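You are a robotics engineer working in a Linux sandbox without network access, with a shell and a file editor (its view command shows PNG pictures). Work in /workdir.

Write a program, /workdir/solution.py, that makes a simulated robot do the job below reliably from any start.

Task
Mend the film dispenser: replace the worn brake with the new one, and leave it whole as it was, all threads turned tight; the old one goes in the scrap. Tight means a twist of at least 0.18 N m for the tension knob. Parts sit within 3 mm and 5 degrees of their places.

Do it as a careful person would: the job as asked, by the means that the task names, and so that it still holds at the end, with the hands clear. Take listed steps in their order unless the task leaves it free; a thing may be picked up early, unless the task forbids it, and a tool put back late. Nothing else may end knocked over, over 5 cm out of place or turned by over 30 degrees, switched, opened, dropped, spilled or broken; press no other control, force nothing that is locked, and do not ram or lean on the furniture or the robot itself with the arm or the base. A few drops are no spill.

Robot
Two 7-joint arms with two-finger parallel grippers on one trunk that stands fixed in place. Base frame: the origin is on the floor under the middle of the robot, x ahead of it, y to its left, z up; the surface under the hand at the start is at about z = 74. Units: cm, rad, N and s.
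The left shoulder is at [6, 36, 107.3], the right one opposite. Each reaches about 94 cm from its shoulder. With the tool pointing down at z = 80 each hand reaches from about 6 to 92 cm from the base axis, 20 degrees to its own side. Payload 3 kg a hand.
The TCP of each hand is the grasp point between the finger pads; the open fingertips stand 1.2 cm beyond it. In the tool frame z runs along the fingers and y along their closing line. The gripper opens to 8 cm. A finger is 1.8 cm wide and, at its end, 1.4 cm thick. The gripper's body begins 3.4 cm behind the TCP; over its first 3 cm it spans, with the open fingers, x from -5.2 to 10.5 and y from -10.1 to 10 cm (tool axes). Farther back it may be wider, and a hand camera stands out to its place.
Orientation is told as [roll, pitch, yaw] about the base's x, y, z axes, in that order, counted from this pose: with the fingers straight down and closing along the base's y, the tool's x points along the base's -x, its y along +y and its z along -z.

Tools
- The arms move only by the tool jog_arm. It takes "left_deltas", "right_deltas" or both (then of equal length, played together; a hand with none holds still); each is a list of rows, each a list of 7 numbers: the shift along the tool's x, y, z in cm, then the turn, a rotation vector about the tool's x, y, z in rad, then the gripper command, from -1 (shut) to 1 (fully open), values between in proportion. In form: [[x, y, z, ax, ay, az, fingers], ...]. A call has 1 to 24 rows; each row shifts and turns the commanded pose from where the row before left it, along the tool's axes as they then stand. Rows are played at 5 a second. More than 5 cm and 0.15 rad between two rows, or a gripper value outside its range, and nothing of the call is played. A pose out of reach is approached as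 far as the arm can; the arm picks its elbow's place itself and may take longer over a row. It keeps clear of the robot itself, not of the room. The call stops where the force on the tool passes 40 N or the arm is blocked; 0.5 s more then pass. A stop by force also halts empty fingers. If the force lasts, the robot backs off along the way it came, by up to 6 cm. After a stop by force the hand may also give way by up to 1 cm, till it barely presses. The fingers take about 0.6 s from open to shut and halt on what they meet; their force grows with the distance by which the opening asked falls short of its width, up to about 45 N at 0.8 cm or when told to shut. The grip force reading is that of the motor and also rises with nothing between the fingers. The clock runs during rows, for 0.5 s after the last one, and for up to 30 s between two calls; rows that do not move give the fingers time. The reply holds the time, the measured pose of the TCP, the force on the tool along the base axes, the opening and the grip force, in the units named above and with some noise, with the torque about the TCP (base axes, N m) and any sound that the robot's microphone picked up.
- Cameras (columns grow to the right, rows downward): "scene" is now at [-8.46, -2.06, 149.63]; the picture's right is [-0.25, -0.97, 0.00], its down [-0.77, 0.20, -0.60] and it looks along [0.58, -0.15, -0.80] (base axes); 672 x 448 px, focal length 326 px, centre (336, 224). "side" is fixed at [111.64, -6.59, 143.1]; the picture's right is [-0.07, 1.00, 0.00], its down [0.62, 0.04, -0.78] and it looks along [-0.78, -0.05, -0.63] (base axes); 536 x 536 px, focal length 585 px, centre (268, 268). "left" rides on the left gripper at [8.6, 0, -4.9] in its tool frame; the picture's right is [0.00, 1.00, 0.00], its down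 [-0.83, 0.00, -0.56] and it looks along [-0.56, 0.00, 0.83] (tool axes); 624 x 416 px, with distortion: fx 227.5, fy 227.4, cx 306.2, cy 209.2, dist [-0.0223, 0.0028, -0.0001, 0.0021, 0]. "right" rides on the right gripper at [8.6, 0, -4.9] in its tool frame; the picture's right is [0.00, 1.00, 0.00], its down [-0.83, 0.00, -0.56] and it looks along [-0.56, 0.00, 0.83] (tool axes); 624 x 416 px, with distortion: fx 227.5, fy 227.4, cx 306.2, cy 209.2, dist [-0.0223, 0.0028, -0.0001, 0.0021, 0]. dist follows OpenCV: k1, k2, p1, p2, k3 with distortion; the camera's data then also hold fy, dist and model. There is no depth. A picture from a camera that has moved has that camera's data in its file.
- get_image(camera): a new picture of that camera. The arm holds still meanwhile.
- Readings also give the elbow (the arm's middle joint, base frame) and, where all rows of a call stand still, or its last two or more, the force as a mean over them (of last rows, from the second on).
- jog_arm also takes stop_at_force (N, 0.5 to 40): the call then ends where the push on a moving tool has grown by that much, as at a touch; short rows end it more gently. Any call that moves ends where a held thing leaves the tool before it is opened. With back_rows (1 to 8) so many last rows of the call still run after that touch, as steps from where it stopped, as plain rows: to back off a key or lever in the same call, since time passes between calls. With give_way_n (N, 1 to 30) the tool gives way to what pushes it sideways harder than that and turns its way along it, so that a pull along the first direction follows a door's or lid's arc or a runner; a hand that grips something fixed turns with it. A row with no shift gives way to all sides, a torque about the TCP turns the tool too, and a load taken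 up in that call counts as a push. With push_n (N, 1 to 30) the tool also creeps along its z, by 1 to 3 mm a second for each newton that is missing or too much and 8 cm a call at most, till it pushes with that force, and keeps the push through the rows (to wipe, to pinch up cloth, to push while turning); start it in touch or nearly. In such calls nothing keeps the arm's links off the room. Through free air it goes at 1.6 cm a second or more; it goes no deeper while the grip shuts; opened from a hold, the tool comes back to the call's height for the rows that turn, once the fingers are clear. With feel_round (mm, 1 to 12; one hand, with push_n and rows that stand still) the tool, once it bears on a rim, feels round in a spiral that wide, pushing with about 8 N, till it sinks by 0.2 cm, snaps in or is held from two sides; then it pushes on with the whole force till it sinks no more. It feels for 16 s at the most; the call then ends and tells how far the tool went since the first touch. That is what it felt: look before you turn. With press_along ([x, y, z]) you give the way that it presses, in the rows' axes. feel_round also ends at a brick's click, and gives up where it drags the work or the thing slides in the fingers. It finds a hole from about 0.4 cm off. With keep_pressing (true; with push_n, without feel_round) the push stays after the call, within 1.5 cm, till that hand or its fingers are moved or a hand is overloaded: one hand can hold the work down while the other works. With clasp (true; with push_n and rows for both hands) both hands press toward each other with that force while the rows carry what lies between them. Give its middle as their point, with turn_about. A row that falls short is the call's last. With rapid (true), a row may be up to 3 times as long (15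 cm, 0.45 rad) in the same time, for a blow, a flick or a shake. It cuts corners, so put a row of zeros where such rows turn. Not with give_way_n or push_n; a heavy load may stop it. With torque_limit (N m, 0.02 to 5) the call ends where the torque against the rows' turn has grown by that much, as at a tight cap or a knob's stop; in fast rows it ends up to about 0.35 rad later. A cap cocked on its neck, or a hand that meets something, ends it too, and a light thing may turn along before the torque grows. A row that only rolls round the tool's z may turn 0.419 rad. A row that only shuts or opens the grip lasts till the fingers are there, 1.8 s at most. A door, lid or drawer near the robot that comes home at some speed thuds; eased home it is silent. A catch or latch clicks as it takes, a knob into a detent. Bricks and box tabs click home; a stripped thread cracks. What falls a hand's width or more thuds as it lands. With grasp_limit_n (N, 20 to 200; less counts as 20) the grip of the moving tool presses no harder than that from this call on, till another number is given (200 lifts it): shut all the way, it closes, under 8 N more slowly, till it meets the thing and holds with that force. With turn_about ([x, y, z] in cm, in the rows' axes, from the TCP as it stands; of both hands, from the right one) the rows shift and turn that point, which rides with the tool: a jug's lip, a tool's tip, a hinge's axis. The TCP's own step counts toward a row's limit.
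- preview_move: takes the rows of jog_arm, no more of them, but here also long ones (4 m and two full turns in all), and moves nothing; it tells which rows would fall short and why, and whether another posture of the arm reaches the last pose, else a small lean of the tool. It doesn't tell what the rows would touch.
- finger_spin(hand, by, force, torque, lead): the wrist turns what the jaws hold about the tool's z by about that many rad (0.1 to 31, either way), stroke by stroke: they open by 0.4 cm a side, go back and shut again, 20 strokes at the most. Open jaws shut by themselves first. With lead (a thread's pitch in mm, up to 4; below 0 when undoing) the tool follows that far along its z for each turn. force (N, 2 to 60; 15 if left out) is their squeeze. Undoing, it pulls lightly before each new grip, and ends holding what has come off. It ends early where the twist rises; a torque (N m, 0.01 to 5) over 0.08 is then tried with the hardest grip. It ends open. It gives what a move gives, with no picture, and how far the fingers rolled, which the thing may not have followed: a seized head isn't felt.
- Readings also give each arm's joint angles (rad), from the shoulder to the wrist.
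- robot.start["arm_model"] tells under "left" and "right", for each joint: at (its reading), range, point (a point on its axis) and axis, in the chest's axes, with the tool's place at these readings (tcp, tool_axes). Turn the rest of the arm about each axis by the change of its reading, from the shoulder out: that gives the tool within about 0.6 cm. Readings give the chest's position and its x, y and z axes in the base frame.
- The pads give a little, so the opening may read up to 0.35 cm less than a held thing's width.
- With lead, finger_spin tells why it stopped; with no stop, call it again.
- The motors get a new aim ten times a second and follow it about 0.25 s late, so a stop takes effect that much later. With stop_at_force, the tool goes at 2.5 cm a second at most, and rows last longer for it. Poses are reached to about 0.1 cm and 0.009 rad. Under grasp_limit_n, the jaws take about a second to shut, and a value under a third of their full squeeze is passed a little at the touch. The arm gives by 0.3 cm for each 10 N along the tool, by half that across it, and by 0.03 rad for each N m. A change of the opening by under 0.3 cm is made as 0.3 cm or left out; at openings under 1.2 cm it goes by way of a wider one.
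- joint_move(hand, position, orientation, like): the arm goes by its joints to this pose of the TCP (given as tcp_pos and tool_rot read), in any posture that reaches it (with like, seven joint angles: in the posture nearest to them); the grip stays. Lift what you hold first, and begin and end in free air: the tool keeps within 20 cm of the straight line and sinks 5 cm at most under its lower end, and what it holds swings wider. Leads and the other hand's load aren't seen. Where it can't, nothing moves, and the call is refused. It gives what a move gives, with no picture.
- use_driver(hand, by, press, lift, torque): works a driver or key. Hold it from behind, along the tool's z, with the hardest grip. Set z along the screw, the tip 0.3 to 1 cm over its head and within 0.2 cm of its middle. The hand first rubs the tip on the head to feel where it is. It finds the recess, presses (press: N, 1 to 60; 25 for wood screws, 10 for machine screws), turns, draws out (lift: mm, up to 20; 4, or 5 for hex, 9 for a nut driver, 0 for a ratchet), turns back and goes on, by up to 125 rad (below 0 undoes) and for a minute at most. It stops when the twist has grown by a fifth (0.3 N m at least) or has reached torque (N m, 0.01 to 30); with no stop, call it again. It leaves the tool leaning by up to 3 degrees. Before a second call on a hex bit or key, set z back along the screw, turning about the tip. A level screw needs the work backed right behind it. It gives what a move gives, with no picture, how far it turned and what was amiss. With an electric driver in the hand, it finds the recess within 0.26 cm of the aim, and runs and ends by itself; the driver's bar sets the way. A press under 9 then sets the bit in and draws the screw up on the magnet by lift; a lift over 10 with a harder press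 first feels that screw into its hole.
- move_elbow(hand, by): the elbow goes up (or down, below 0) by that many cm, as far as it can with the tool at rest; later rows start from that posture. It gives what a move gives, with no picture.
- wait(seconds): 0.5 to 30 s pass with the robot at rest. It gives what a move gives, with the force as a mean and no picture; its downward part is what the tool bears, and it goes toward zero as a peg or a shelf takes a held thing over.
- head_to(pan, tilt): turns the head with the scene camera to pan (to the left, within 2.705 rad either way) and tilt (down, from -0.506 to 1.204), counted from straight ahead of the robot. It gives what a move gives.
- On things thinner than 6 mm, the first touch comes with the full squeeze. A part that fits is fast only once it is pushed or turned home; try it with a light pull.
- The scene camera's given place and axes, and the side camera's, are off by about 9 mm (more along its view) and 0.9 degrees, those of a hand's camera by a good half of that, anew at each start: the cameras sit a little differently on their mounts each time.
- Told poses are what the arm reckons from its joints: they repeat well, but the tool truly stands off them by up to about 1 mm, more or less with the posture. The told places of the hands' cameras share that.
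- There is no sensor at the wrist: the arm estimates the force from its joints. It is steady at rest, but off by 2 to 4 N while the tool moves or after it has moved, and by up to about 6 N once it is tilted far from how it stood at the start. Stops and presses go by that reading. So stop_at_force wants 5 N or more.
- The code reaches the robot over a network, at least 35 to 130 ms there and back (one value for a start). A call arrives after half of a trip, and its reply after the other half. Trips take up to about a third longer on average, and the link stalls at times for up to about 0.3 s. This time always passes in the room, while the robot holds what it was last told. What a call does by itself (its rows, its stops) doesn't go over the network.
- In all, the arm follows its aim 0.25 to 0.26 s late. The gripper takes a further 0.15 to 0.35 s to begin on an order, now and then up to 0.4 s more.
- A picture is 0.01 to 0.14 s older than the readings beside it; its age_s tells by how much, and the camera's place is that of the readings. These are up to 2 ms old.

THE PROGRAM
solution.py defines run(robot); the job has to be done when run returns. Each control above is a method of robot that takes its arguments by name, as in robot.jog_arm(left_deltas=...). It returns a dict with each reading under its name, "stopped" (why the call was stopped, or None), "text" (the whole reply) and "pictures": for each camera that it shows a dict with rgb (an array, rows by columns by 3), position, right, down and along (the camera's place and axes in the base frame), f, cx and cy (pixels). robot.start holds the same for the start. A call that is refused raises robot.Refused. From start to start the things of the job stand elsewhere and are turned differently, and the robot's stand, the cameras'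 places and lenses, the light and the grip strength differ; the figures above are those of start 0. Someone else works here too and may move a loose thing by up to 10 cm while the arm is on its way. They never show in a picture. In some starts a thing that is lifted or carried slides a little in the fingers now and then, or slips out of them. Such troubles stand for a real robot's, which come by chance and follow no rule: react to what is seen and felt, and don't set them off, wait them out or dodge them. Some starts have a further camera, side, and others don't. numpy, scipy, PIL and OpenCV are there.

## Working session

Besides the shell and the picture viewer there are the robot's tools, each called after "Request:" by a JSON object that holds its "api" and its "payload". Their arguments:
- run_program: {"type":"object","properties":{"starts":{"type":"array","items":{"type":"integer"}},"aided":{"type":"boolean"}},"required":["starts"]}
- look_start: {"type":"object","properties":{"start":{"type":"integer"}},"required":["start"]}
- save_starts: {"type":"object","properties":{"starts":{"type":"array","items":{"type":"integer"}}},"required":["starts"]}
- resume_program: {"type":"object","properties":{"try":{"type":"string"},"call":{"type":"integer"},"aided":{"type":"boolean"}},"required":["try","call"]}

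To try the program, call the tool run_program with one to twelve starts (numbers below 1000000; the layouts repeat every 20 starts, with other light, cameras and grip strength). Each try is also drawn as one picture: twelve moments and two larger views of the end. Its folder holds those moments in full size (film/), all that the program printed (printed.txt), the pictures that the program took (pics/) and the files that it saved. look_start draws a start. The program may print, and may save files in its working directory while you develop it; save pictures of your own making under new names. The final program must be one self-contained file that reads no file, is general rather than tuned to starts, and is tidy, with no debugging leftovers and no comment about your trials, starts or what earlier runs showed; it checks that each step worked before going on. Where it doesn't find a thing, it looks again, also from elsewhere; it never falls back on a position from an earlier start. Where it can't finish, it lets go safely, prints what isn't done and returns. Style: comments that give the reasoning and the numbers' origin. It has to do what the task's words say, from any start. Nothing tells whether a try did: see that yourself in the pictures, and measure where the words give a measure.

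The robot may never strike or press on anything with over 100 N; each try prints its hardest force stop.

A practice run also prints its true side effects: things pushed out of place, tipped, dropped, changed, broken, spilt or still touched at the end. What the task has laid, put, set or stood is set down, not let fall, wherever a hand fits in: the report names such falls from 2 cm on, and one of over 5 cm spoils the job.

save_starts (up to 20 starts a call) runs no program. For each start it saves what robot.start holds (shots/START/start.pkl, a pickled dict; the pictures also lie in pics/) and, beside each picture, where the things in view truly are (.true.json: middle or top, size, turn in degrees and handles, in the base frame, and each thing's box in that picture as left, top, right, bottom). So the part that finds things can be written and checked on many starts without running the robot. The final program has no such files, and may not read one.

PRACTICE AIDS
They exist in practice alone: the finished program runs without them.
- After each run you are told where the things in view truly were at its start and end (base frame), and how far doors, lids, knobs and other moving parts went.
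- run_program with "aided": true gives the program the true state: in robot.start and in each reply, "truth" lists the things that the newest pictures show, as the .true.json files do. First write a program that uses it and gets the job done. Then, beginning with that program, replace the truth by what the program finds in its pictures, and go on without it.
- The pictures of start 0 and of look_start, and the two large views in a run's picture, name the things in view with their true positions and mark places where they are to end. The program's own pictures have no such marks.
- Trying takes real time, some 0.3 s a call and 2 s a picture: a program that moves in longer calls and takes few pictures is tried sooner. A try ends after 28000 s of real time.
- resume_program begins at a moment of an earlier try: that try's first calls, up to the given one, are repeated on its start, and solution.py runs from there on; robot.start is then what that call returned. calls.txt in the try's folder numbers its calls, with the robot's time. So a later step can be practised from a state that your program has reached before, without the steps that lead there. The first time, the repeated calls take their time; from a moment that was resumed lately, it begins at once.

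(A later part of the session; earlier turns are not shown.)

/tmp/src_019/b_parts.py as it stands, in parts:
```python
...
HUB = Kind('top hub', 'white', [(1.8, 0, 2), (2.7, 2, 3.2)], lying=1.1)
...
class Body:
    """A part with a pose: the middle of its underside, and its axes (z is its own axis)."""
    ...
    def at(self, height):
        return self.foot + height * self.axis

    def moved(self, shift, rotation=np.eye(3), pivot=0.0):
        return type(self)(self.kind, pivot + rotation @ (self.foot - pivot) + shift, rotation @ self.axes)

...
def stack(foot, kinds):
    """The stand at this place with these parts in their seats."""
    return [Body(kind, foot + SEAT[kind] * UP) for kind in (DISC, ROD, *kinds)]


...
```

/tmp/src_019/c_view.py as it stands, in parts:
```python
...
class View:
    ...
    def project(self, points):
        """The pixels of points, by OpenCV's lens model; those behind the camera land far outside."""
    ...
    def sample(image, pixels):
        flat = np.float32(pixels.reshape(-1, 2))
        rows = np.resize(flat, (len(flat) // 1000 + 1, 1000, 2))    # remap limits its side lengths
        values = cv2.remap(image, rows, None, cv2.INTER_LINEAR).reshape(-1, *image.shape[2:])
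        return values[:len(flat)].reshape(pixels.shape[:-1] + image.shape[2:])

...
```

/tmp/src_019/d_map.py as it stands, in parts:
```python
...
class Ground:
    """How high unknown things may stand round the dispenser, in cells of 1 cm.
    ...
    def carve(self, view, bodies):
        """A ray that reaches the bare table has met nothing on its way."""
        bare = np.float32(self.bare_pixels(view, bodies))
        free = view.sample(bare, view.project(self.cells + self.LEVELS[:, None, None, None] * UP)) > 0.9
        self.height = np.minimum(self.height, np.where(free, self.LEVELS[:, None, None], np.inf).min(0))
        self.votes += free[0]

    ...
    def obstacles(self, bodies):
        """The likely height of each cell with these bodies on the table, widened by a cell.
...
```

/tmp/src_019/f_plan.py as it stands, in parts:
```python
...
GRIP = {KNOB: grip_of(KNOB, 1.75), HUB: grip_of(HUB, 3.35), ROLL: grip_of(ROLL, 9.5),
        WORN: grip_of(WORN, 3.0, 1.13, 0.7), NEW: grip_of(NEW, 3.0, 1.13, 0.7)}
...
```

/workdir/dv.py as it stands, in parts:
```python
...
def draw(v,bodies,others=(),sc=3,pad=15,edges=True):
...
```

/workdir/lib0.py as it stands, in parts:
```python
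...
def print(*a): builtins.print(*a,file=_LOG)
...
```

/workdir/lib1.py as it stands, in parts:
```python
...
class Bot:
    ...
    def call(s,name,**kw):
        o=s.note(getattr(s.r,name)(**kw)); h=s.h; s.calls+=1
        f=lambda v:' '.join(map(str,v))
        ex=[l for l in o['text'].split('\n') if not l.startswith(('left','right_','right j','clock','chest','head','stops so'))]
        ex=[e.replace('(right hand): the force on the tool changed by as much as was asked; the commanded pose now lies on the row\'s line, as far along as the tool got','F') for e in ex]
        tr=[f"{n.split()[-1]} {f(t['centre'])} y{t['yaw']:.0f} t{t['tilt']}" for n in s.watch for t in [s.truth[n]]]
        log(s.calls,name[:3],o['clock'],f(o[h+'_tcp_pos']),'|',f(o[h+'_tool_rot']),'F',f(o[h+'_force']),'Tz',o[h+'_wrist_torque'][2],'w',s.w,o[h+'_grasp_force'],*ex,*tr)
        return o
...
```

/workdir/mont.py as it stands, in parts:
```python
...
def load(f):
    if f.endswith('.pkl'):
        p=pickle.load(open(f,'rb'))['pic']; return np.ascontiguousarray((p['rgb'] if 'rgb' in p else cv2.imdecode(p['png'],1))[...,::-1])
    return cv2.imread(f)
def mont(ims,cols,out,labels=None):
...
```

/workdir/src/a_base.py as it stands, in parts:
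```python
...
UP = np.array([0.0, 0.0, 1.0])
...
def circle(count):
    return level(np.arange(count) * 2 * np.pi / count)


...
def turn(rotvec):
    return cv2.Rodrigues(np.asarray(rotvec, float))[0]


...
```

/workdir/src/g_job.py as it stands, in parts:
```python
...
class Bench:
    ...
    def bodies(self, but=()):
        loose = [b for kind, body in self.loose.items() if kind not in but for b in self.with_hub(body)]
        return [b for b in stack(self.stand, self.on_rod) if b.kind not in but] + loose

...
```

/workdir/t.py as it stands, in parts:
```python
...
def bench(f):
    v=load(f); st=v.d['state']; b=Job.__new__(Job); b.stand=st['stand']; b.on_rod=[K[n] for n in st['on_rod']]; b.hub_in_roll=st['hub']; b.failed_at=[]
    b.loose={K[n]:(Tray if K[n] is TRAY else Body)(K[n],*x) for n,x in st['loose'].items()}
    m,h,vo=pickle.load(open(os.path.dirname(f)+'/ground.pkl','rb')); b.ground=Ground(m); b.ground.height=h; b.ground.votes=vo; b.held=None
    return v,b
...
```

```bash
cd /workdir; python3 summ.py 021 135 | sed 's/stopped in row/stop/; s/(right hand)://; s/  */ /g' | cut -c1-165
```

```text
== runs/021_start15 ['The dispenser is mended.', 'end 929.4 cpu 171']
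 :: inject ('tension knob', 'park', 3)
 park tension knob 116.6 :: !! injected drop ('tension knob', 'park', 3)
 park tension knob 116.6 :: SLIDE [-0.1, 0.0, 0.7] > [3.7, 7.3, 17.0] 70 jog_ 119.7 41.47 1.84 92.73 | -0.00 0.00
 park tension knob 116.6 :: !! travel Dropped('the part slipped out of the fingers')
 recover tension knob 125.5 :: = inspect at 41.5 1.8 74.1 score 0.00 [0.00/88 0.00/87 0.00/88 0.00/0 0.00/180 -0.00/89] ERR tension knob -3.75 2.76 0.57 tilt 88.5/16
 recover tension knob 125.5 :: = inspect at 47.7 -3.4 75.3 score 0.26 [0.40/11 0.27/85 0.22/97 0.19/168 0.16/96 0.15/82] ERR tension knob 0.31 -0.02 -0.76 tilt 11.4/
 recover tension knob 125.5 :: = inspect at 75.7 -1.4 76.2 score 0.02 [0.03/85 0.02/84 0.02/175 0.01/87 0.01/0 -0.02/92] ERR tension knob 28.02 3.84 0.38 tilt 85.5/1
 recover tension knob 125.5 :: = inspect at 46.7 -32.9 75.3 score 0.20 [0.32/166 0.29/13 0.09/86 0.08/91 0.08/98 0.08/88] ERR tension knob -1.11 -30.41 -0.58 tilt 16
 recover tension knob 125.5 :: = inspect at 30.3 13.1 76.2 score 0.08 [0.08/77 0.06/95 0.05/1 0.05/101 0.05/82 0.04/175] ERR tension knob -18.92 18.01 0.44 tilt 77.8
 recover tension knob 125.5 :: = inspect at 48.3 -3.9 75.3 score 0.27 [0.42/11 0.23/86 0.20/81 0.20/169 0.20/88 0.19/92] ERR tension knob 0.34 -0.05 -0.77 tilt 11.4/
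 recover tension knob 125.5 :: = inspect at 57.8 14.1 76.2 score 0.13 [0.16/1 0.13/171 0.10/86 0.09/96 0.06/95 0.04/105] ERR tension knob 10.11 18.19 0.27 tilt 171.4
 recover tension knob 125.5 :: = inspect at 47.7 -2.8 76.2 score 0.34 [0.43/9 0.39/171 0.27/88 0.22/80 0.19/98 0.17/82] ERR tension knob 0.17 -0.08 0.10 tilt 171.9/1
 recover tension knob 125.5 :: = inspect at 47.7 15.2 75.3 score 0.11 [0.11/99 0.11/171 0.10/11 0.09/97 0.06/87 0.06/94] ERR tension knob 0.41 18.11 0.28 tilt 171.8/
 recover tension knob 125.5 :: = inspect at 59.7 20.7 75.3 score 0.12 [0.15/94 0.14/85 0.13/170 0.13/91 0.13/6 0.10/88] ERR tension knob 9.63 24.29 0.66 tilt 94.9/16
 recover tension knob 125.5 :: = inspect at 60.5 16.8 75.3 score 0.15 [0.24/94 0.22/96 0.16/176 0.15/3 0.11/100 0.10/94] ERR tension knob 10.12 18.27 0.17 tilt 176.0
 recover tension knob 125.5 :: = inspect at 48.0 -3.2 75.3 score 0.31 [0.42/11 0.38/175 0.25/85 0.21/90 0.20/81 0.20/85] ERR tension knob 0.28 -0.08 0.02 tilt 175.7/
 recover tension knob 125.5 :: = inspect at 15.5 -28.2 76.2 score 0.10 [0.10/105 0.07/75 0.06/92 0.06/173 0.05/82 0.04/5] ERR tension knob -34.79 -25.43 0.78 tilt 10
 recover tension knob 125.5 :: = inspect at 48.1 -3.2 76.2 score 0.28 [0.42/10 0.35/177 0.26/86 0.21/79 0.18/85 0.18/91] ERR tension knob 0.26 0.01 -0.72 tilt 10.5/1
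 recover tension knob 125.5 :: = inspect at 24.1 -5.7 75.3 score 0.03 [0.03/88 0.02/91 0.02/89 0.02/4 0.01/95 0.01/173] ERR tension knob -22.37 -0.25 0.60 tilt 88.5/
 recover tension knob 125.5 :: = inspect at 37.1 35.3 76.2 score 0.34 [0.36/97 0.35/175 0.33/16 0.30/97 0.25/80 0.23/85] ERR tension knob -11.63 40.43 -0.34 tilt 175
 recover tension knob 125.5 :: !! recover Trouble('the tension knob is nowhere to be seen')
 recover tension knob 382.4 :: = inspect at 41.5 1.8 74.1 score 0.00 [0.01/91 0.00/85 0.00/88 0.00/82 0.00/0 0.00/180] ERR tension knob -3.45 3.87 0.81 tilt 91.1/167
 recover tension knob 382.4 :: = inspect at 47.7 -3.4 75.3 score 0.30 [0.42/10 0.23/84 0.21/90 0.21/165 0.18/96 0.15/92] ERR tension knob 0.29 0.00 -0.65 tilt 10.4/1
 recover tension knob 382.4 :: = inspect at 75.7 -1.4 76.2 score 0.02 [0.03/88 0.02/9 0.01/90 0.01/95 0.01/94 0.00/178] ERR tension knob 26.51 4.46 0.70 tilt 88.4/16
 recover tension knob 382.4 :: = inspect at 46.7 -32.9 75.3 score 0.18 [0.25/171 0.18/15 0.12/96 0.11/88 0.09/106 0.09/99] ERR tension knob -1.11 -30.39 -0.59 tilt 1
 recover tension knob 382.4 :: = inspect at 48.3 -3.9 75.3 score 0.28 [0.41/10 0.26/84 0.24/174 0.20/93 0.19/80 0.11/92] ERR tension knob 0.32 -0.04 -0.69 tilt 10.2/
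 recover tension knob 382.4 :: = inspect at 57.8 14.1 76.2 score 0.13 [0.16/0 0.13/177 0.09/96 0.09/82 0.06/95 0.05/106] ERR tension knob 10.09 18.24 0.12 tilt 177.4
 recover tension knob 382.4 :: = inspect at 50.3 21.1 76.2 score 0.18 [0.18/172 0.13/16 0.12/87 0.11/91 0.10/91 0.10/92] ERR tension knob 1.06 24.41 0.14 tilt 172.7/
 recover tension knob 382.4 :: = inspect at 47.2 -2.3 76.2 score 0.39 [0.43/11 0.41/171 0.23/85 0.21/84 0.19/95 0.17/92] ERR tension knob 0.18 -0.04 0.02 tilt 171.0/
 take tension knob 516.7 :: = travel cost 3.14 (min 3.11) pitch -0.60 twist -0.70
 take tension knob 516.7 :: !! measure_loose Trouble('the tension knob is not where it was')
 recover tension knob 531.5 :: = inspect at 47.9 -3.5 74.1 score 0.28 [0.41/11 0.28/87 0.27/85 0.22/79 0.18/92 0.16/170] ERR tension knob 0.33 -0.02 -0.69 tilt 11.3/
 recover tension knob 531.5 :: = inspect at 48.1 -3.8 75.3 score 0.35 [0.42/10 0.37/170 0.34/88 0.26/85 0.20/93 0.19/81] ERR tension knob 0.20 -0.10 0.06 tilt 170.3/
 take tension knob 563.5 :: = travel cost 3.13 (min 3.13) pitch 1.10 twist 2.05
 recover tension knob 590.6 :: = inspect at 41.4 -0.1 74.1 score 0.79 [0.80/87 0.66/93 0.34/16 0.33/79 0.32/89 0.28/166] ERR tension knob 0.24 0.03 0.09 tilt 87.9/90
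 recover tension knob 625.6 :: = inspect at 41.4 -0.1 74.1 score 0.92 [0.92/1 0.80/176 0.54/96 0.48/103 0.46/100 0.44/81] ERR tension knob 0.17 0.02 0.11 tilt 1.1/0
 take worn brake 663.7 :: 512 jog_ 680.8 55.84 -1.13 83.98 w 2.54 0 rel -5.9 -0.1 3.4 t0 stop 11 the held thing left the tool; the comman
 take worn brake 663.7 :: !! take Dropped('the part slipped out of the fingers')
 recover worn brake 691.5 :: = has_fallen_home True 0.91/0
 twists -0.11 -0.13 0.57 0.69
== runs/021_start16 ['Not done: the worn brake is not in the scrap; the new brake is not on the rod; the film roll is not on the rod; the top hub is not on the rod; 
 :: inject ('film roll', 'park', 4)
 park film roll 142.0 :: !! injected drop ('film roll', 'park', 4)
 park film roll 142.0 :: SLIDE [0.1, 0.1, 4.5] > [26.2, -7.7, 99.1] 84 jog_ 145.2 34.10 9.87 102.28 | 0.00 -0.0
 park film roll 142.0 :: !! travel Dropped('the part slipped out of the fingers')
 recover film roll 150.9 :: = inspect at 34.1 9.9 74.0 score 0.00 [0.00/176 0.00/3 0.00/89 0.00/91 0.00/85 0.00/95] ERR film roll -33.03 -17.78 76.17 tilt 176.1/90
 recover film roll 150.9 :: 106 jog_ 168.3 76.37 -10.54 97.11 w 6.05 0 stop 3 the force on the tool passed its limit at 40 N (the readings
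 recover film roll 150.9 :: !! travel Trouble('the arm did not reach its pose (stop 3 the force on the tool passed its limit at 40 N (the r
 recover film roll 174.0 :: = inspect at 34.1 9.9 74.0 score 0.00 [0.00/4 0.00/90 0.00/92 0.00/88 0.00/87 -0.00/170] ERR film roll -30.15 -17.69 76.24 tilt 4.4/90
 recover film roll 174.0 :: = inspect at 48.4 -26.9 76.9 score 0.02 [0.02/89 0.02/89 0.01/87 0.01/91 0.01/177 0.01/3] ERR film roll -15.63 -57.05 73.73 tilt 89.6/9
 recover film roll 174.0 :: = inspect at 76.3 -33.9 76.9 score 0.01 [0.01/86 0.01/86 0.01/93 0.01/95 0.01/2 0.01/176] ERR film roll 11.64 -62.81 74.28 tilt 86.3/90
 recover film roll 174.0 :: 159 jog_ 222.7 70.95 -12.70 96.43 w 7.97 0 stop 2 the force on the tool passed its limit at 40 N (the readings
 recover film roll 174.0 :: !! travel Trouble('the arm did not reach its pose (stop 2 the force on the tool passed its limit at 40 N (the r
 recover film roll 228.0 :: = inspect at 34.1 9.9 74.0 score 0.00 [0.00/175 0.00/100 0.00/84 0.00/3 0.00/91 0.00/88] ERR film roll -30.43 -17.25 76.21 tilt 175.4/9
 recover film roll 228.0 :: = inspect at 48.4 -26.9 76.9 score 0.02 [0.02/87 0.02/90 0.02/91 0.02/87 0.01/177 0.01/4] ERR film roll -15.67 -57.18 73.98 tilt 90.3/9
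 recover film roll 228.0 :: 203 jog_ 269.7 69.47 -10.73 97.11 w 8.0 0 stop 2 the force on the tool passed its limit at 40 N (the readings 
 recover film roll 228.0 :: !! travel Trouble('the arm did not reach its pose (stop 2 the force on the tool passed its limit at 40 N (the r
 recover film roll 275.0 :: = inspect at 34.1 9.9 74.0 score 0.00 [0.00/177 0.00/88 0.00/91 0.00/1 0.00/93 0.00/85] ERR film roll -30.87 -17.38 76.15 tilt 177.8/90
 recover film roll 275.0 :: = inspect at 48.9 -26.9 76.9 score 0.03 [0.03/88 0.03/91 0.02/92 0.02/89 0.01/172 0.01/3] ERR film roll -15.02 -57.30 73.78 tilt 88.8/9
 recover film roll 275.0 :: = inspect at 71.3 -2.9 76.9 score 0.04 [0.06/91 0.06/88 0.03/90 0.03/89 0.02/173 0.02/5] ERR film roll 3.62 -30.17 74.77 tilt 91.2/90
 recover film roll 275.0 :: = inspect at 71.3 -9.4 76.9 score 0.03 [0.03/7 0.03/171 0.03/87 0.03/88 0.03/93 0.03/87] ERR film roll 3.65 -36.98 74.32 tilt 87.2/90
 recover film roll 275.0 :: = inspect at 55.3 -33.4 76.9 score 0.05 [0.07/89 0.06/90 0.06/177 0.06/2 0.04/86 0.04/92] ERR film roll -12.39 -58.86 76.13 tilt 2.2/90
 recover film roll 275.0 :: = inspect at 55.7 -26.3 76.9 score 0.05 [0.05/83 0.05/96 0.03/89 0.03/90 0.01/177 0.01/2] ERR film roll -12.95 -56.84 74.54 tilt 83.7/9
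 recover film roll 275.0 :: = inspect at 51.7 -26.8 76.9 score 0.07 [0.07/88 0.07/90 0.03/88 0.03/91 0.01/176 0.01/3] ERR film roll -14.04 -56.58 74.08 tilt 88.9/9
 recover film roll 275.0 :: = inspect at 48.2 -27.3 76.9 score 0.01 [0.02/93 0.02/86 0.01/92 0.01/91 0.01/174 0.01/3] ERR film roll -18.07 -55.50 73.85 tilt 93.0/9
 recover film roll 275.0 :: = inspect at 69.3 -6.1 76.9 score 0.04 [0.04/93 0.04/87 0.04/89 0.04/89 0.02/4 0.01/179] ERR film roll 4.24 -35.15 74.20 tilt 93.3/90
 recover film roll 275.0 :: = inspect at 68.3 -9.1 76.9 score 0.02 [0.04/88 0.03/83 0.03/96 0.03/94 0.02/174 0.02/5] ERR film roll 3.97 -34.30 73.55 tilt 88.6/90
 recover film roll 275.0 :: !! recover Trouble('the film roll is nowhere to be seen')
 recover film roll 419.6 :: = inspect at 34.1 9.9 74.0 score 0.00 [0.00/1 0.00/178 0.00/89 0.00/91 0.00/94 -0.00/88] ERR film roll -32.25 -20.82 76.13 tilt 1.6/90
 recover film roll 419.6 :: = inspect at 48.4 -26.9 76.9 score 0.01 [0.02/90 0.02/89 0.01/92 0.01/87 0.01/177 0.01/2] ERR film roll -16.38 -54.78 74.30 tilt 92.1/9
 recover film roll 419.6 :: = inspect at 53.3 -32.9 76.9 score 0.06 [0.07/87 0.07/93 0.06/4 0.06/174 0.04/86 0.04/92] ERR film roll -10.56 -59.36 73.93 tilt 87.6/9
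 recover film roll 419.6 :: = inspect at 55.8 -30.4 76.9 score 0.06 [0.06/90 0.06/88 0.06/1 0.06/176 0.05/96 0.05/83] ERR film roll -10.44 -59.03 74.30 tilt 90.8/9
 recover film roll 419.6 :: = inspect at 71.3 -2.9 76.9 score 0.05 [0.07/98 0.04/88 0.03/93 0.03/86 0.02/0 0.02/178] ERR film roll 3.33 -31.81 74.28 tilt 98.8/90
 recover film roll 419.6 :: = inspect at 53.7 -31.8 79.0 score 0.06 [0.07/95 0.07/84 0.06/179 0.06/1 0.05/89 0.04/90] ERR film roll -12.66 -58.84 76.19 tilt 179.1/
 recover film roll 419.6 :: = inspect at 55.2 -26.3 76.9 score 0.04 [0.05/86 0.05/93 0.04/91 0.04/88 0.02/177 0.01/3] ERR film roll -10.98 -56.93 74.09 tilt 91.6/9
 recover film roll 419.6 :: = inspect at 51.7 -26.8 76.9 score 0.03 [0.03/90 0.03/87 0.03/90 0.02/92 0.01/173 0.01/2] ERR film roll -13.68 -57.68 74.15 tilt 90.9/9
 recover film roll 419.6 :: = inspect at 69.3 -6.1 76.9 score 0.04 [0.04/90 0.04/86 0.04/84 0.04/95 0.03/166 0.02/2] ERR film roll 4.60 -35.27 73.84 tilt 90.6/90
 recover film roll 419.6 :: !! recover Trouble('the film roll is nowhere to be seen')
 recover film roll 543.5 :: = inspect at 34.1 9.9 74.0 score 0.00 [0.00/179 0.00/2 0.00/89 0.00/88 0.00/92 0.00/87] ERR film roll -31.34 -17.34 75.97 tilt 179.2/90
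 recover film roll 543.5 :: = inspect at 48.4 -26.9 76.9 score 0.02 [0.02/88 0.02/91 0.02/91 0.01/88 0.01/2 0.01/177] ERR film roll -16.46 -54.58 74.03 tilt 91.2/9
 recover film roll 543.5 :: = inspect at 53.3 -32.9 76.9 score 0.05 [0.07/94 0.07/86 0.06/5 0.05/175 0.05/88 0.04/91] ERR film roll -12.92 -59.09 76.18 tilt 175.2/
 recover film roll 543.5 :: 575 jog_ 595.6 66.77 -9.06 88.58 w 8.0 0 stop 1 the force on the tool passed its limit at 40 N (the readings a
 recover film roll 543.5 :: !! travel Trouble('the arm did not reach its pose (stop 1 the force on the tool passed its limit at 40 N (the r
 recover film roll 604.0 :: = inspect at 34.1 9.9 74.0 score 0.00 [0.00/2 0.00/91 0.00/89 0.00/90 0.00/88 -0.00/175] ERR film roll -32.18 -17.71 76.12 tilt 2.2/90
 recover film roll 604.0 :: = inspect at 48.4 -26.9 76.9 score 0.02 [0.02/89 0.02/88 0.01/90 0.01/89 0.01/0 0.01/178] ERR film roll -16.41 -54.62 74.17 tilt 89.3/9
 recover film roll 604.0 :: = inspect at 53.3 -32.9 76.9 score 0.05 [0.07/93 0.07/85 0.05/179 0.05/1 0.04/88 0.04/91] ERR film roll -10.66 -59.45 73.93 tilt 93.4/9
 recover film roll 604.0 :: = inspect at 69.8 -5.4 79.0 score 0.03 [0.04/82 0.03/90 0.03/90 0.03/89 0.02/174 0.02/0] ERR film roll 5.04 -32.12 74.19 tilt 90.3/90
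 recover film roll 604.0 :: = inspect at 72.8 -3.4 76.9 score 0.03 [0.05/98 0.04/80 0.03/5 0.03/171 0.02/96 0.02/83] ERR film roll 5.84 -33.82 73.76 tilt 98.1/90
 recover film roll 604.0 :: = inspect at 53.7 -32.3 79.0 score 0.06 [0.07/95 0.07/84 0.06/2 0.06/177 0.05/89 0.04/90] ERR film roll -12.74 -58.87 76.27 tilt 3.0/90
 recover film roll 604.0 :: = inspect at 55.2 -26.3 76.9 score 0.04 [0.05/87 0.05/92 0.04/90 0.04/90 0.02/177 0.01/2] ERR film roll -12.93 -56.40 73.87 tilt 87.6/9
 recover film roll 604.0 :: = inspect at 51.7 -26.8 76.9 score 0.03 [0.04/85 0.03/92 0.02/86 0.02/93 0.02/174 0.01/3] ERR film roll -13.68 -57.71 74.07 tilt 92.8/9
 recover film roll 604.0 :: = inspect at 69.3 -6.1 76.9 score 0.06 [0.06/90 0.06/89 0.05/89 0.05/90 0.03/0 0.03/179] ERR film roll 3.80 -32.03 73.95 tilt 90.1/90
 recover film roll 604.0 :: !! recover Trouble('the film roll is nowhere to be seen')
 recover film roll 736.7 :: = inspect at 34.1 9.9 74.0 score 0.00 [0.00/1 0.00/177 0.00/90 0.00/87 0.00/87 0.00/93] ERR film roll -30.57 -17.31 76.13 tilt 1.9/90
 recover film roll 736.7 :: = inspect at 48.4 -26.9 76.9 score 0.01 [0.02/92 0.02/91 0.02/88 0.02/87 0.01/177 0.01/2] ERR film roll -16.45 -54.49 74.04 tilt 92.6/9
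 recover film roll 736.7 :: = inspect at 53.3 -32.9 76.9 score 0.05 [0.07/84 0.07/94 0.06/174 0.05/3 0.04/87 0.04/92] ERR film roll -13.02 -59.11 76.28 tilt 3.4/90
 recover film roll 736.7 :: = inspect at 72.8 -3.4 76.9 score 0.04 [0.04/98 0.04/81 0.04/90 0.03/92 0.03/169 0.01/2] ERR film roll 5.04 -30.03 74.02 tilt 90.1/90
 recover film roll 736.7 :: 796 jog_ 801.1 76.58 -17.06 100.28 w 8.0 0 stop 2 the force on the tool passed its limit at 40 N (the readings
 recover film roll 736.7 :: !! travel Trouble('the arm did not reach its pose (stop 2 the force on the tool passed its limit at 40 N (the r
 recover film roll 806.5 :: = inspect at 34.1 9.9 74.0 score 0.00 [0.00/86 0.00/93 0.00/1 0.00/177 0.00/91 0.00/87] ERR film roll -34.37 -15.74 74.29 tilt 86.5/90
 recover film roll 806.5 :: = inspect at 48.4 -26.9 76.9 score 0.02 [0.02/90 0.02/88 0.01/88 0.01/93 0.01/2 0.01/175] ERR film roll -18.40 -55.37 73.82 tilt 91.0/9
 recover film roll 806.5 :: = inspect at 53.3 -32.9 76.9 score 0.06 [0.07/92 0.05/89 0.05/177 0.05/1 0.04/89 0.04/91] ERR film roll -10.49 -59.43 73.84 tilt 92.2/9
 recover film roll 806.5 :: = inspect at 55.8 -30.4 76.9 score 0.06 [0.07/87 0.06/92 0.06/93 0.06/1 0.05/178 0.04/91] ERR film roll -12.95 -56.82 74.26 tilt 94.0/9
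 recover film roll 806.5 :: 861 jog_ 862.5 73.48 -15.84 97.00 w 8.0 0 stop 2 the force on the tool passed its limit at 40 N (the readings 
 recover film roll 806.5 :: !! travel Trouble('the arm did not reach its pose (stop 2 the force on the tool passed its limit at 40 N (the r
 recover film roll 867.8 :: = inspect at 34.1 9.9 74.0 score 0.00 [0.00/91 0.00/89 0.00/89 0.00/90 0.00/0 0.00/177] ERR film roll -30.03 -21.37 74.03 tilt 91.5/90
 recover film roll 867.8 :: = inspect at 48.4 -26.9 76.9 score 0.02 [0.02/87 0.02/94 0.02/91 0.02/88 0.01/176 0.01/2] ERR film roll -16.48 -54.68 74.39 tilt 87.2/9
 recover film roll 867.8 :: = inspect at 53.3 -32.9 76.9 score 0.06 [0.07/87 0.07/92 0.06/2 0.06/174 0.04/91 0.04/88] ERR film roll -12.95 -59.00 76.12 tilt 2.3/90
 recover film roll 867.8 :: 915 jog_ 918.3 79.68 -13.54 96.88 w 8.0 0 stop 2 the force on the tool passed its limit at 40 N (the readings 
 recover film roll 867.8 :: !! travel Trouble('the arm did not reach its pose (stop 2 the force on the tool passed its limit at 40 N (the r
 twists
== runs/021_start17 ['The dispenser is mended.', 'end 565.3 cpu 36']
 :: inject ('worn brake', 'scrap', 5)
 scrap worn brake 179.9 :: !! injected drop ('worn brake', 'scrap', 5)
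 scrap worn brake 179.9 :: SLIDE [-1.0, 0.0, 1.2] > [-23.4, 8.6, 11.8] 104 jog_ 183.0 51.54 -7.70 101.76 | 0.00 1.
 scrap worn brake 179.9 :: !! travel Dropped('the part slipped out of the fingers')
 recover worn brake 188.9 :: = inspect at 51.5 -7.7 74.0 score 0.01 [0.02/121 0.01/117 0.01/116 0.01/172 0.01/114 0.00/10] ERR worn brake 2.08 -5.61 2.40 tilt 121.5
 recover worn brake 188.9 :: = inspect at 45.3 -26.4 75.6 score 0.57 [0.57/0 0.26/118 0.20/119 0.20/120 0.16/103 0.14/178] ERR worn brake -1.46 -27.44 0.01 tilt 0.6
 take worn brake 216.5 :: = travel cost 1.41 (min 1.41) pitch -0.10 twist 2.44
 scrap worn brake 227.6 :: SLIDE [-11.0, -24.8, 5.4] > [16.6, 1.4, 14.1] 144 jog_ 232.2 46.79 15.14 91.16 | 0.00 -0.
 scrap worn brake 227.6 :: SLIDE [16.6, 1.4, 14.1] > [16.2, 1.3, 10.1] 145 jog_ 233.2 46.65 15.18 87.20 | 0.00 -0.
 scrap worn brake 227.6 :: SLIDE [16.2, 1.3, 10.1] > [9.2, 1.9, 16.7] 148 jog_ 235.1 48.05 7.59 93.16 | 0.00 -0.1
 scrap worn brake 227.6 :: SLIDE [9.2, 1.9, 16.7] > [8.2, 1.9, 5.8] 149 jog_ 236.5 48.07 7.65 82.21 | -0.00 -0.
 scrap worn brake 227.6 :: SLIDE [8.2, 1.9, 5.8] > [7.8, 1.9, 0.8] 150 jog_ 240.9 48.02 7.75 77.18 | -0.00 -0.
 take new brake 244.6 :: !! measure_loose Trouble('the new brake is not where it was')
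 recover new brake 256.9 :: = inspect at 45.6 -27.6 74.0 score 0.00 [0.17/0 0.07/0 0.00/0 0.00/0 0.00/0 0.00/178] ERR new brake -4.96 -37.98 -0.32 tilt 0.1/0
 recover new brake 256.9 :: = inspect at 47.3 9.0 75.6 score 0.48 [0.48/1 0.25/118 0.24/114 0.23/113 0.23/167 0.22/119] ERR new brake -0.13 -0.21 -0.01 tilt 1.3/0
 take new brake 282.5 :: = travel cost 3.99 (min 3.99) pitch 0.70 twist -2.27
 recover new brake 307.8 :: = inspect at 42.4 -22.3 74.0 score 0.90 [0.90/0 0.23/174 0.22/121 0.21/121 0.21/119 0.18/116] ERR new brake -0.16 -0.11 -0.02 tilt 1.0/
 check 515.5 :: = measure_loose False 0.76/0 0.73/0 ERR worn brake -0.29 -0.22 0.40 tilt 0.0/0
 twists 0.05 0.16 0.57 0.72
== runs/021_start18 ['The dispenser is mended.', 'end 436.7 cpu 20']
 :: inject ('new brake', 'seat', 7)
 seat new brake 204.1 :: !! injected drop ('new brake', 'seat', 7)
 seat new brake 204.1 :: SLIDE [-1.0, -0.1, 1.5] > [-20.0, -0.4, 10.2] 121 jog_ 206.3 35.10 -18.14 98.09 | 0.00 1.
 seat new brake 204.1 :: !! travel Dropped('the part slipped out of the fingers')
 recover new brake 212.1 :: = inspect at 35.1 -18.1 74.1 score 0.88 [0.88/1 0.73/168 0.28/115 0.27/110 0.20/127 0.17/107] ERR new brake 0.01 -0.13 0.11 tilt 1.3/0
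 twists 0.16 0.15 0.66 0.46 0.41 0.38 0.26 0.73 1.00
== runs/021_start19 ['The dispenser is mended.', 'end 655.5 cpu 28']
 :: inject ('film roll', 'take', 15)
 take film roll 122.1 :: !! injected drop ('film roll', 'take', 15)
 take film roll 122.1 :: !! take Dropped('the part slipped out of the fingers')
 recover film roll 141.2 :: = has_fallen_home True 0.40/0
 take film roll 142.2 :: !! take Dropped('the part slipped out of the fingers')
 recover film roll top hub 160.3 :: SLIDE [-0.0, -0.0, 16.0] > [-0.0, 0.1, 1.7] 97 jog_ 161.3 37.76 -12.60 97.80 | 0.01 0.0
 recover film roll top hub 160.3 :: = has_fallen_home True 0.58/0
 recover top hub 171.8 :: = inspect at 32.9 2.2 74.1 score 0.62 [0.62/0 0.47/61 0.46/64 0.41/65 0.39/61 0.03/175] ERR top hub -0.02 0.11 0.09 tilt 0.4/0
 seat top hub 325.0 :: !! seat Trouble('the top hub does not go onto the rod')
 recover top hub 382.1 :: = inspect at 44.9 -25.8 74.1 score 0.56 [0.56/0 0.41/63 0.36/64 0.30/63 0.29/64 0.04/176] ERR top hub -0.05 0.04 0.05 tilt 0.1/0
 seat top hub 399.6 :: !! seat Trouble('the top hub does not go onto the rod')
 recover top hub 454.7 :: = inspect at 44.9 -25.8 74.1 score 0.54 [0.54/0 0.43/64 0.34/62 0.33/62 0.33/63 0.04/177] ERR top hub -0.00 0.03 0.06 tilt 1.0/0
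 twists -0.16 -0.03 0.69 0.76
```

```bash
cd /workdir; grep -B6 -m2 'passed its limit' runs/021_start16/log.txt | cut -c1-130; cat > mapshow.py <<'E'
from t import *
ims=[]
for r in sys.argv[1:]:
    f=sorted(glob.glob(f'runs/{r}/p09_*.pkl'))[0]; v,b=bench(f)
    h=b.ground.obstacles(b.bodies()); im=cv2.applyColorMap(np.uint8(np.clip(h/30*255,0,255)),cv2.COLORMAP_JET); im[h==0]=60
    im=cv2.resize(im[::-1,::-1],None,fx=4,fy=4,interpolation=cv2.INTER_NEAREST)
    T={}
    for g in sorted(glob.glob(f'runs/{r}/p*.pkl'))[-1:]: T.update(load(g).truth)
    t=T.get('dispenser leaflet')
    if t:
        print(r,t['centre'],t['size'],t['yaw']); c=np.array(t['centre']); R=turn(UP*np.radians(t['yaw']))
        P=np.array([c+R@(np.array(t['size'])*[sx,sy,0]/2) for sx,sy in((1,1),(1,-1),(-1,-1),(-1,1))])-b.ground.middle
        cv2.polylines(im,[np.int32((55.5-P[:,[1,0]])*4)],True,(255,255,255),1)
    ims.append(im)
cv2.imwrite('/tmp/map.png',np.hstack(ims))
E
python3 mapshow.py 021_start16 021_start17 021_start15; cat mont.py | head -20
```

```text
= travel cost 2.14 (min 2.14) pitch 0.00 twist -0.81
  100 pic 15 candidates
  102 jog_ 163.4 41.66 12.39 102.08 | 0.01 -0.01 -2.81 F -1 -1 0 Tz -0.02 w 6.05 0 
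= travel cost 2.08 (min 2.08) pitch 0.00 twist 2.53
  103 pic 16 candidates
  105 jog_ 167.0 76.26 -10.49 106.14 | -0.00 -0.00 2.10 F -1 -1 -1 Tz -0.04 w 6.05 0 
  106 jog_ 168.3 76.37 -10.54 97.11 | -0.01 0.00 2.11 F -1 -1 3 Tz 0.11 w 6.05 0  stopped in row 3 (right hand): the force on the 
!! travel Trouble('the arm did not reach its pose (stopped in row 3 (right hand): the force on the tool passed its limit at 40 N (
021_start16 [73.7, -8.8, 87.3] [42.0, 19.3, 26.5] -92.0
021_start17 [77.5, -14.8, 87.3] [42.0, 19.3, 26.5] -100.0
021_start15 [84.6, 0.2, 87.3] [42.0, 19.3, 26.5] -90.0
import sys,cv2,numpy as np,pickle
def load(f):
    if f.endswith('.pkl'):
        p=pickle.load(open(f,'rb'))['pic']; return np.ascontiguousarray((p['rgb'] if 'rgb' in p else cv2.imdecode(p['png'],1))[...,::-1])
    return cv2.imread(f)
def mont(ims,cols,out,labels=None):
    H=max(i.shape[0] for i in ims);W=max(i.shape[1] for i in ims)
    L=[]
    for k,i in enumerate(ims):
        c=np.zeros((H,W,3),np.uint8); c[:i.shape[0],:i.shape[1]]=i
        if labels: cv2.putText(c,labels[k],(3,14),0,.45,(0,0,0),3); cv2.putText(c,labels[k],(3,14),0,.45,(0,255,255),1)
        L.append(c)
    while len(L)%cols: L.append(L[0]*0)
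    cv2.imwrite(out,np.vstack([np.hstack(L[k:k+cols]) for k in range(0,len(L),cols)]))
if __name__=='__main__':
    out,cols,sc=sys.argv[1],int(sys.argv[2]),float(sys.argv[3])
    ims=[];lab=[]
    for f in sys.argv[4:]:
        box=None
        if '@' in f: f,box=f.split('@'); box=list(map(int,box.split(',')))
```

View /tmp/map.png

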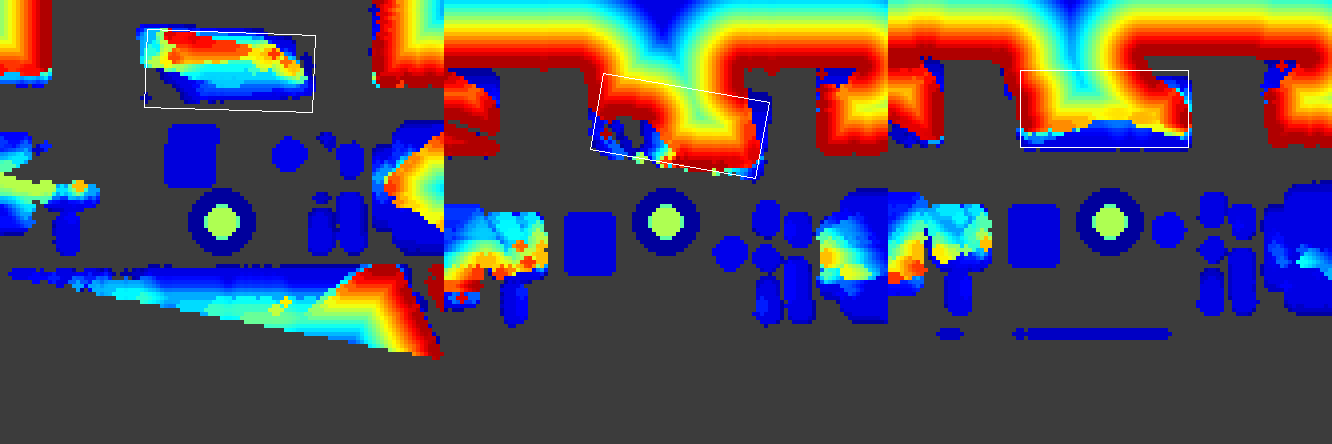

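```bash
cd /workdir; cat > mapshow2.py <<'E'
from t import *
def rebuild(r,upto):
    fs=sorted(glob.glob(f'runs/{r}/p*.pkl'),key=lambda f:int(os.path.basename(f)[1:].split('_')[0]))
    v9,b=bench(fs[8]); g=Ground(b.stand); T={}; vs=[]
    for n,f in enumerate(fs[:upto]):
        v=load(f,v9.mount); T.update(v.truth)
        bb=bench(f)[1] if n>7 else b
        v.B=stack(bb.stand,bb.on_rod)+([] if n<8 else list(bb.loose.values())); g.carve(v,v.B); vs.append(v)
    return g,b,T,vs
def show(g,b,T,raw=False):
    h=g.height if raw else g.obstacles(b.bodies()); im=cv2.applyColorMap(np.uint8(np.clip(h/30*255,0,255)),cv2.COLORMAP_JET); im[h==0]=60
    im=cv2.resize(im[::-1,::-1],None,fx=2,fy=2,interpolation=cv2.INTER_NEAREST); t=T.get('dispenser leaflet')
    if t:
        c=np.array(t['centre']); R=turn(UP*np.radians(t['yaw']))
        P=np.array([c+R@(np.array(t['size'])*[sx,sy,0]/2) for sx,sy in((1,1),(1,-1),(-1,-1),(-1,1))])-g.middle
        cv2.polylines(im,[np.int32((55.5-P[:,[1,0]])*2)],True,(255,255,255),1)
    return im[:150]
if __name__=='__main__':
    ims=[];lab=[]
    for r in sys.argv[1:]:
        for upto in (8,26):
            g,b,T,vs=rebuild(r,upto); ims.append(show(g,b,T,True)); lab.append(r[9:]+' %d'%upto)
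    mont(ims,6,'/tmp/map.png',lab)
E
python3 mapshow2.py 021_start1{5,6,7,8,9} 020_start1{0,2,3,4} 019_start{7,8,9,11} 016_start{0,2}
```

```text
(no output)
```

View /tmp/map.png

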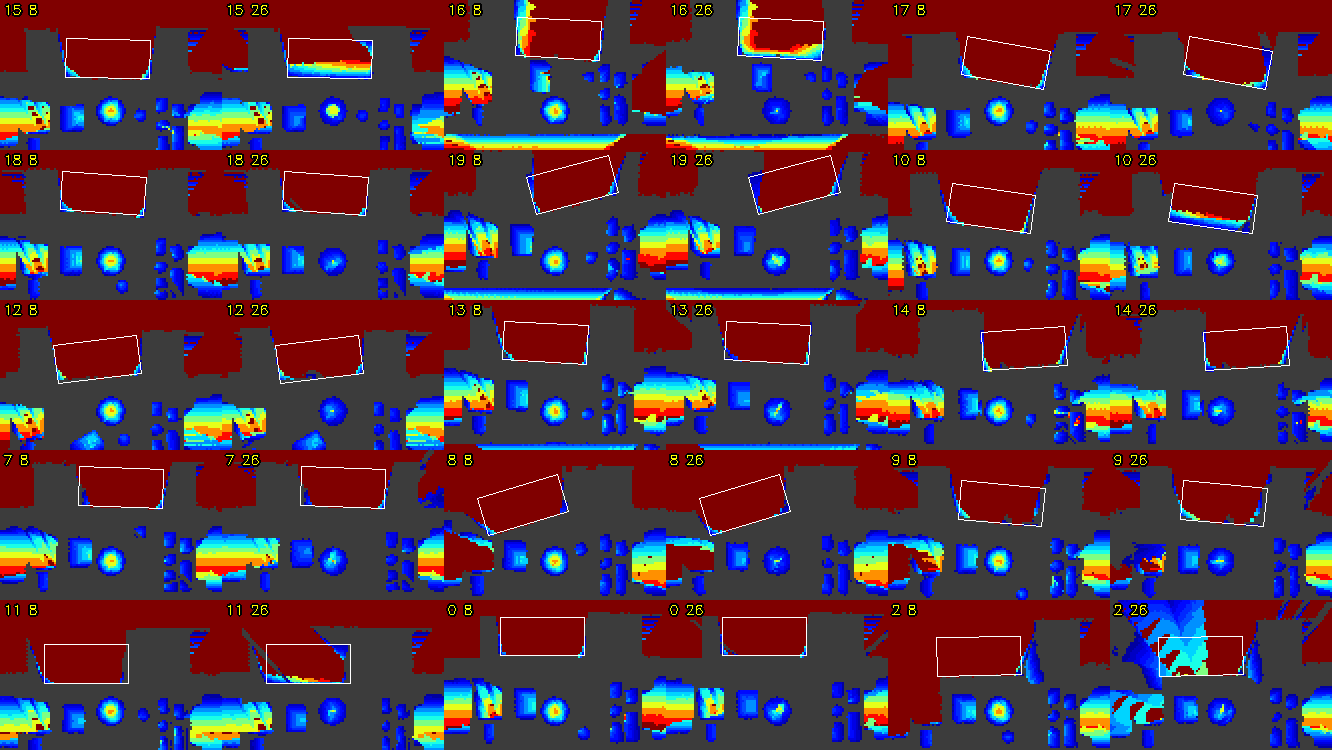

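```bash
cd /workdir; awk '/> seat top hub/{c++} c==1' runs/021_start19/log.txt | sed 's/| .* F / F /; s/Tz \S* //' | cut -c1-140 | head -24;  awk '/> seat top hub/{c++} c==3' runs/021_start19/log.txt | sed 's/| .* F / F /; s/Tz \S* //' | cut -c1-140 | grep -m14 -E 'jog|measure_held'; awk '/> take top hub/{c++} c==1' runs/021_start19/log.txt | sed 's/| .* F / F /; s/Tz \S* //' | cut -c1-140 | head -10
```

```text
> seat top hub 325.0
  206 jog_ 327.9 37.78 -12.57 94.60  F 1 -1 0 w 5.15 37 rel 0.0 0.1 1.7 t1
= travel cost 0.00 (min 0.00) pitch -0.00 twist 0.09
  207 pic 29 seat
= measure_held True foot -0.31 0.01 3.44 axis -0.00 0.00 -1.00 ERR top hub 0.29 0.14 -0.14 tilt 0.3/1
= measure_stand True 0.92/0 0.92/0 ERR stand -0.04 0.05 0.00 tilt 0.0/0
  208 jog_ 328.9 37.52 -12.86 94.01  F 0 -0 0 w 5.15 37 rel -0.0 0.1 1.8 t0
  209 jog_ 330.5 37.63 -12.85 92.55  F -0 -1 2 w 5.15 37 rel 0.0 0.1 1.7 t0 STOP-F
  210 jog_ 331.5 37.61 -12.86 92.57  F 1 0 -2 w 5.15 37 rel -0.0 0.1 1.8 t0 STOP-F
  211 jog_ 333.5 37.51 -12.88 94.17  F -0 0 -0 w 5.15 37 rel -0.0 0.1 1.8 t0
  213 jog_ 334.5 37.51 -12.82 94.85  F -0 -0 -1 w 5.15 37 rel -0.0 0.0 1.8 t0
= travel cost 0.00 (min 0.00) pitch -0.00 twist 0.09
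  214 pic 30 seat
= measure_held True foot -0.32 0.02 3.45 axis 0.00 0.00 -1.00 ERR top hub 0.24 0.21 -0.10 tilt 0.1/0
= measure_stand True 0.97/0 0.97/0 ERR stand -0.04 0.03 0.00 tilt 0.0/0
  215 jog_ 335.6 37.55 -12.93 94.04  F -0 -1 2 w 5.15 37 rel 0.0 0.1 1.7 t0
  216 jog_ 337.8 37.72 -12.82 90.84  F 4 0 0 w 5.15 37 rel 0.0 0.0 1.7 t0 STOP-F
  217 jog_ 338.8 37.75 -12.82 90.76  F 4 2 -2 w 5.15 37 rel 0.0 0.0 1.8 t0 STOP-F
  218 jog_ 341.6 37.57 -12.89 94.34  F -2 -0 0 w 5.15 37 rel -0.0 0.1 1.7 t0
  220 jog_ 342.6 37.56 -12.89 94.78  F -1 -1 -1 w 5.15 37 rel 0.0 0.0 1.8 t0
= travel cost 0.00 (min 0.00) pitch 0.00 twist 0.09
  221 pic 31 seat
= measure_held True foot 0.18 0.03 3.27 axis -0.00 0.00 -1.00 ERR top hub -0.09 -0.09 0.11 tilt 0.4/0
= measure_stand True 0.97/0 0.97/0 ERR stand 0.01 0.04 0.00 tilt 0.0/0
  349 jog_ 475.8 37.64 -12.81 94.78  F 0 -1 1 w 5.15 38 rel -0.0 0.0 1.8 t1
= measure_held True foot 0.19 0.02 3.20 axis -0.00 -0.00 -1.00 ERR top hub -0.21 0.10 0.18 tilt 0.8/1
  351 jog_ 476.7 37.82 -12.86 93.81  F -1 0 1 w 5.15 37 rel -0.0 0.1 1.7 t0
  352 jog_ 478.2 37.79 -12.82 92.44  F -2 0 1 w 5.15 37 rel 0.0 0.0 1.7 t0 STOP-F
  353 jog_ 479.1 37.81 -12.80 92.44  F -1 0 1 w 5.15 37 rel 0.0 -0.0 1.7 t0 STOP-F
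  354 jog_ 481.1 37.81 -12.90 94.02  F 0 0 -1 w 5.15 37 rel 0.0 -0.0 1.7 t0
  356 jog_ 482.3 37.82 -12.80 94.58  F -1 1 0 w 5.15 37 rel 0.0 -0.0 1.8 t0
= measure_held True foot 0.10 0.04 3.26 axis -0.00 -0.00 -1.00 ERR top hub -0.06 0.07 0.12 tilt 0.3/0
  358 jog_ 483.3 37.62 -12.88 93.84  F 1 -1 -0 w 5.15 37 rel -0.1 0.0 1.7 t0
  359 jog_ 485.9 37.66 -12.80 89.80  F -0 -0 3 w 5.15 37 rel -0.0 0.0 1.7 t1 STOP-F
  360 jog_ 488.2 37.72 -12.81 88.08  F 0 -2 1 w 5.15 37 rel 0.0 -0.0 1.7 t0 STOP-F
  361 jog_ 489.4 37.72 -12.91 88.11  F 0 -1 1 w 7.65 0 
  362 jog_ 490.7 37.64 -12.85 96.16  F -0 0 -1 w 7.65 0 
  364 jog_ 492.2 52.85 -11.74 96.10  F -1 -2 -0 w 7.97 0 
> take top hub  312.7
  198 jog_ 314.9 33.04 2.44 94.41  F -1 0 2 w 8.0 0 
  199 jog_ 316.8 32.97 2.46 83.49  F -0 -1 1 w 8.0 0 
= travel cost 0.00 (min 0.00) pitch -0.00 twist -0.17
  200 pic 28 approach
= measure_loose True 0.88/0 0.88/0 ERR top hub -0.04 0.09 0.05 tilt 0.0/0
  201 jog_ 317.7 32.88 2.40 82.33  F -1 -0 -0 w 8.0 0 
  202 jog_ 320.8 32.88 2.43 77.41  F -1 -1 1 w 8.0 0 
  203 jog_ 322.6 32.86 2.43 77.39  F -1 -2 1 w 5.15 37 
  204 jog_ 325.0 32.89 2.40 80.45  F -1 -2 -0 w 5.15 37 rel 0.1 0.1 1.8 t0
```

```bash
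cd /workdir; cat > chk3.py <<'E'
from t import *
ims=[]
for f in sorted(glob.glob('runs/021_start19/p*_seat.pkl')+glob.glob('runs/019_start10/p19_seat.pkl')):
    v,b=bench(f); h=v.d['state']['held']
    if h[0]!='top hub': continue
    t=v.truth['top hub']; true=Body(HUB,np.array(t['centre'])-1.6*UP); nom=GRIP[HUB].moved(v.tcp,v.R)
    slides=np.arange(-1.5,1.5,.05); tops=nom.at(3.2+slides[:,None,None])
    out=[]
    for r0,r1 in((.35,.7),(.4,.9)):
        bore,rim=(v.sample(v.light,v.project(tops+r*circle(12)@nom.axes.T)).mean(1) for r in (r0,r1)); out+=['%.2f (%.2f)'%(slides[np.argmax(rim-bore)],(rim-bore).max())]
    print(f[-14:],out,true.foot-nom.foot)
    if len(ims)<2: ims.append(draw(v,[nom],sc=3,pad=25))
mont(ims,2,'/tmp/a.png')
E
python3 chk3.py | head -8
```

```text
9/p29_seat.pkl ['-0.10 (0.54)', '-0.05 (0.57)'] [-0.06  0.07  0.05]
9/p30_seat.pkl ['-0.10 (0.63)', '-0.05 (0.60)'] [-0.01  0.01 -0.  ]
9/p31_seat.pkl ['-0.15 (0.63)', '-0.10 (0.62)'] [-0.06  0.01 -0.03]
9/p32_seat.pkl ['-0.05 (0.59)', '-0.05 (0.59)'] [-0.02  0.02  0.01]
9/p33_seat.pkl ['-0.10 (0.62)', '-0.10 (0.60)'] [-0.08  0.02 -0.01]
9/p34_seat.pkl ['-0.05 (0.58)', '-0.05 (0.59)'] [-0.05  0.07 -0.03]
9/p39_seat.pkl ['-0.15 (0.60)', '-0.10 (0.58)'] [-0.    0.06 -0.12]
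9/p40_seat.pkl ['-0.20 (0.65)', '-0.20 (0.76)'] [-0.06  0.05 -0.08]
```

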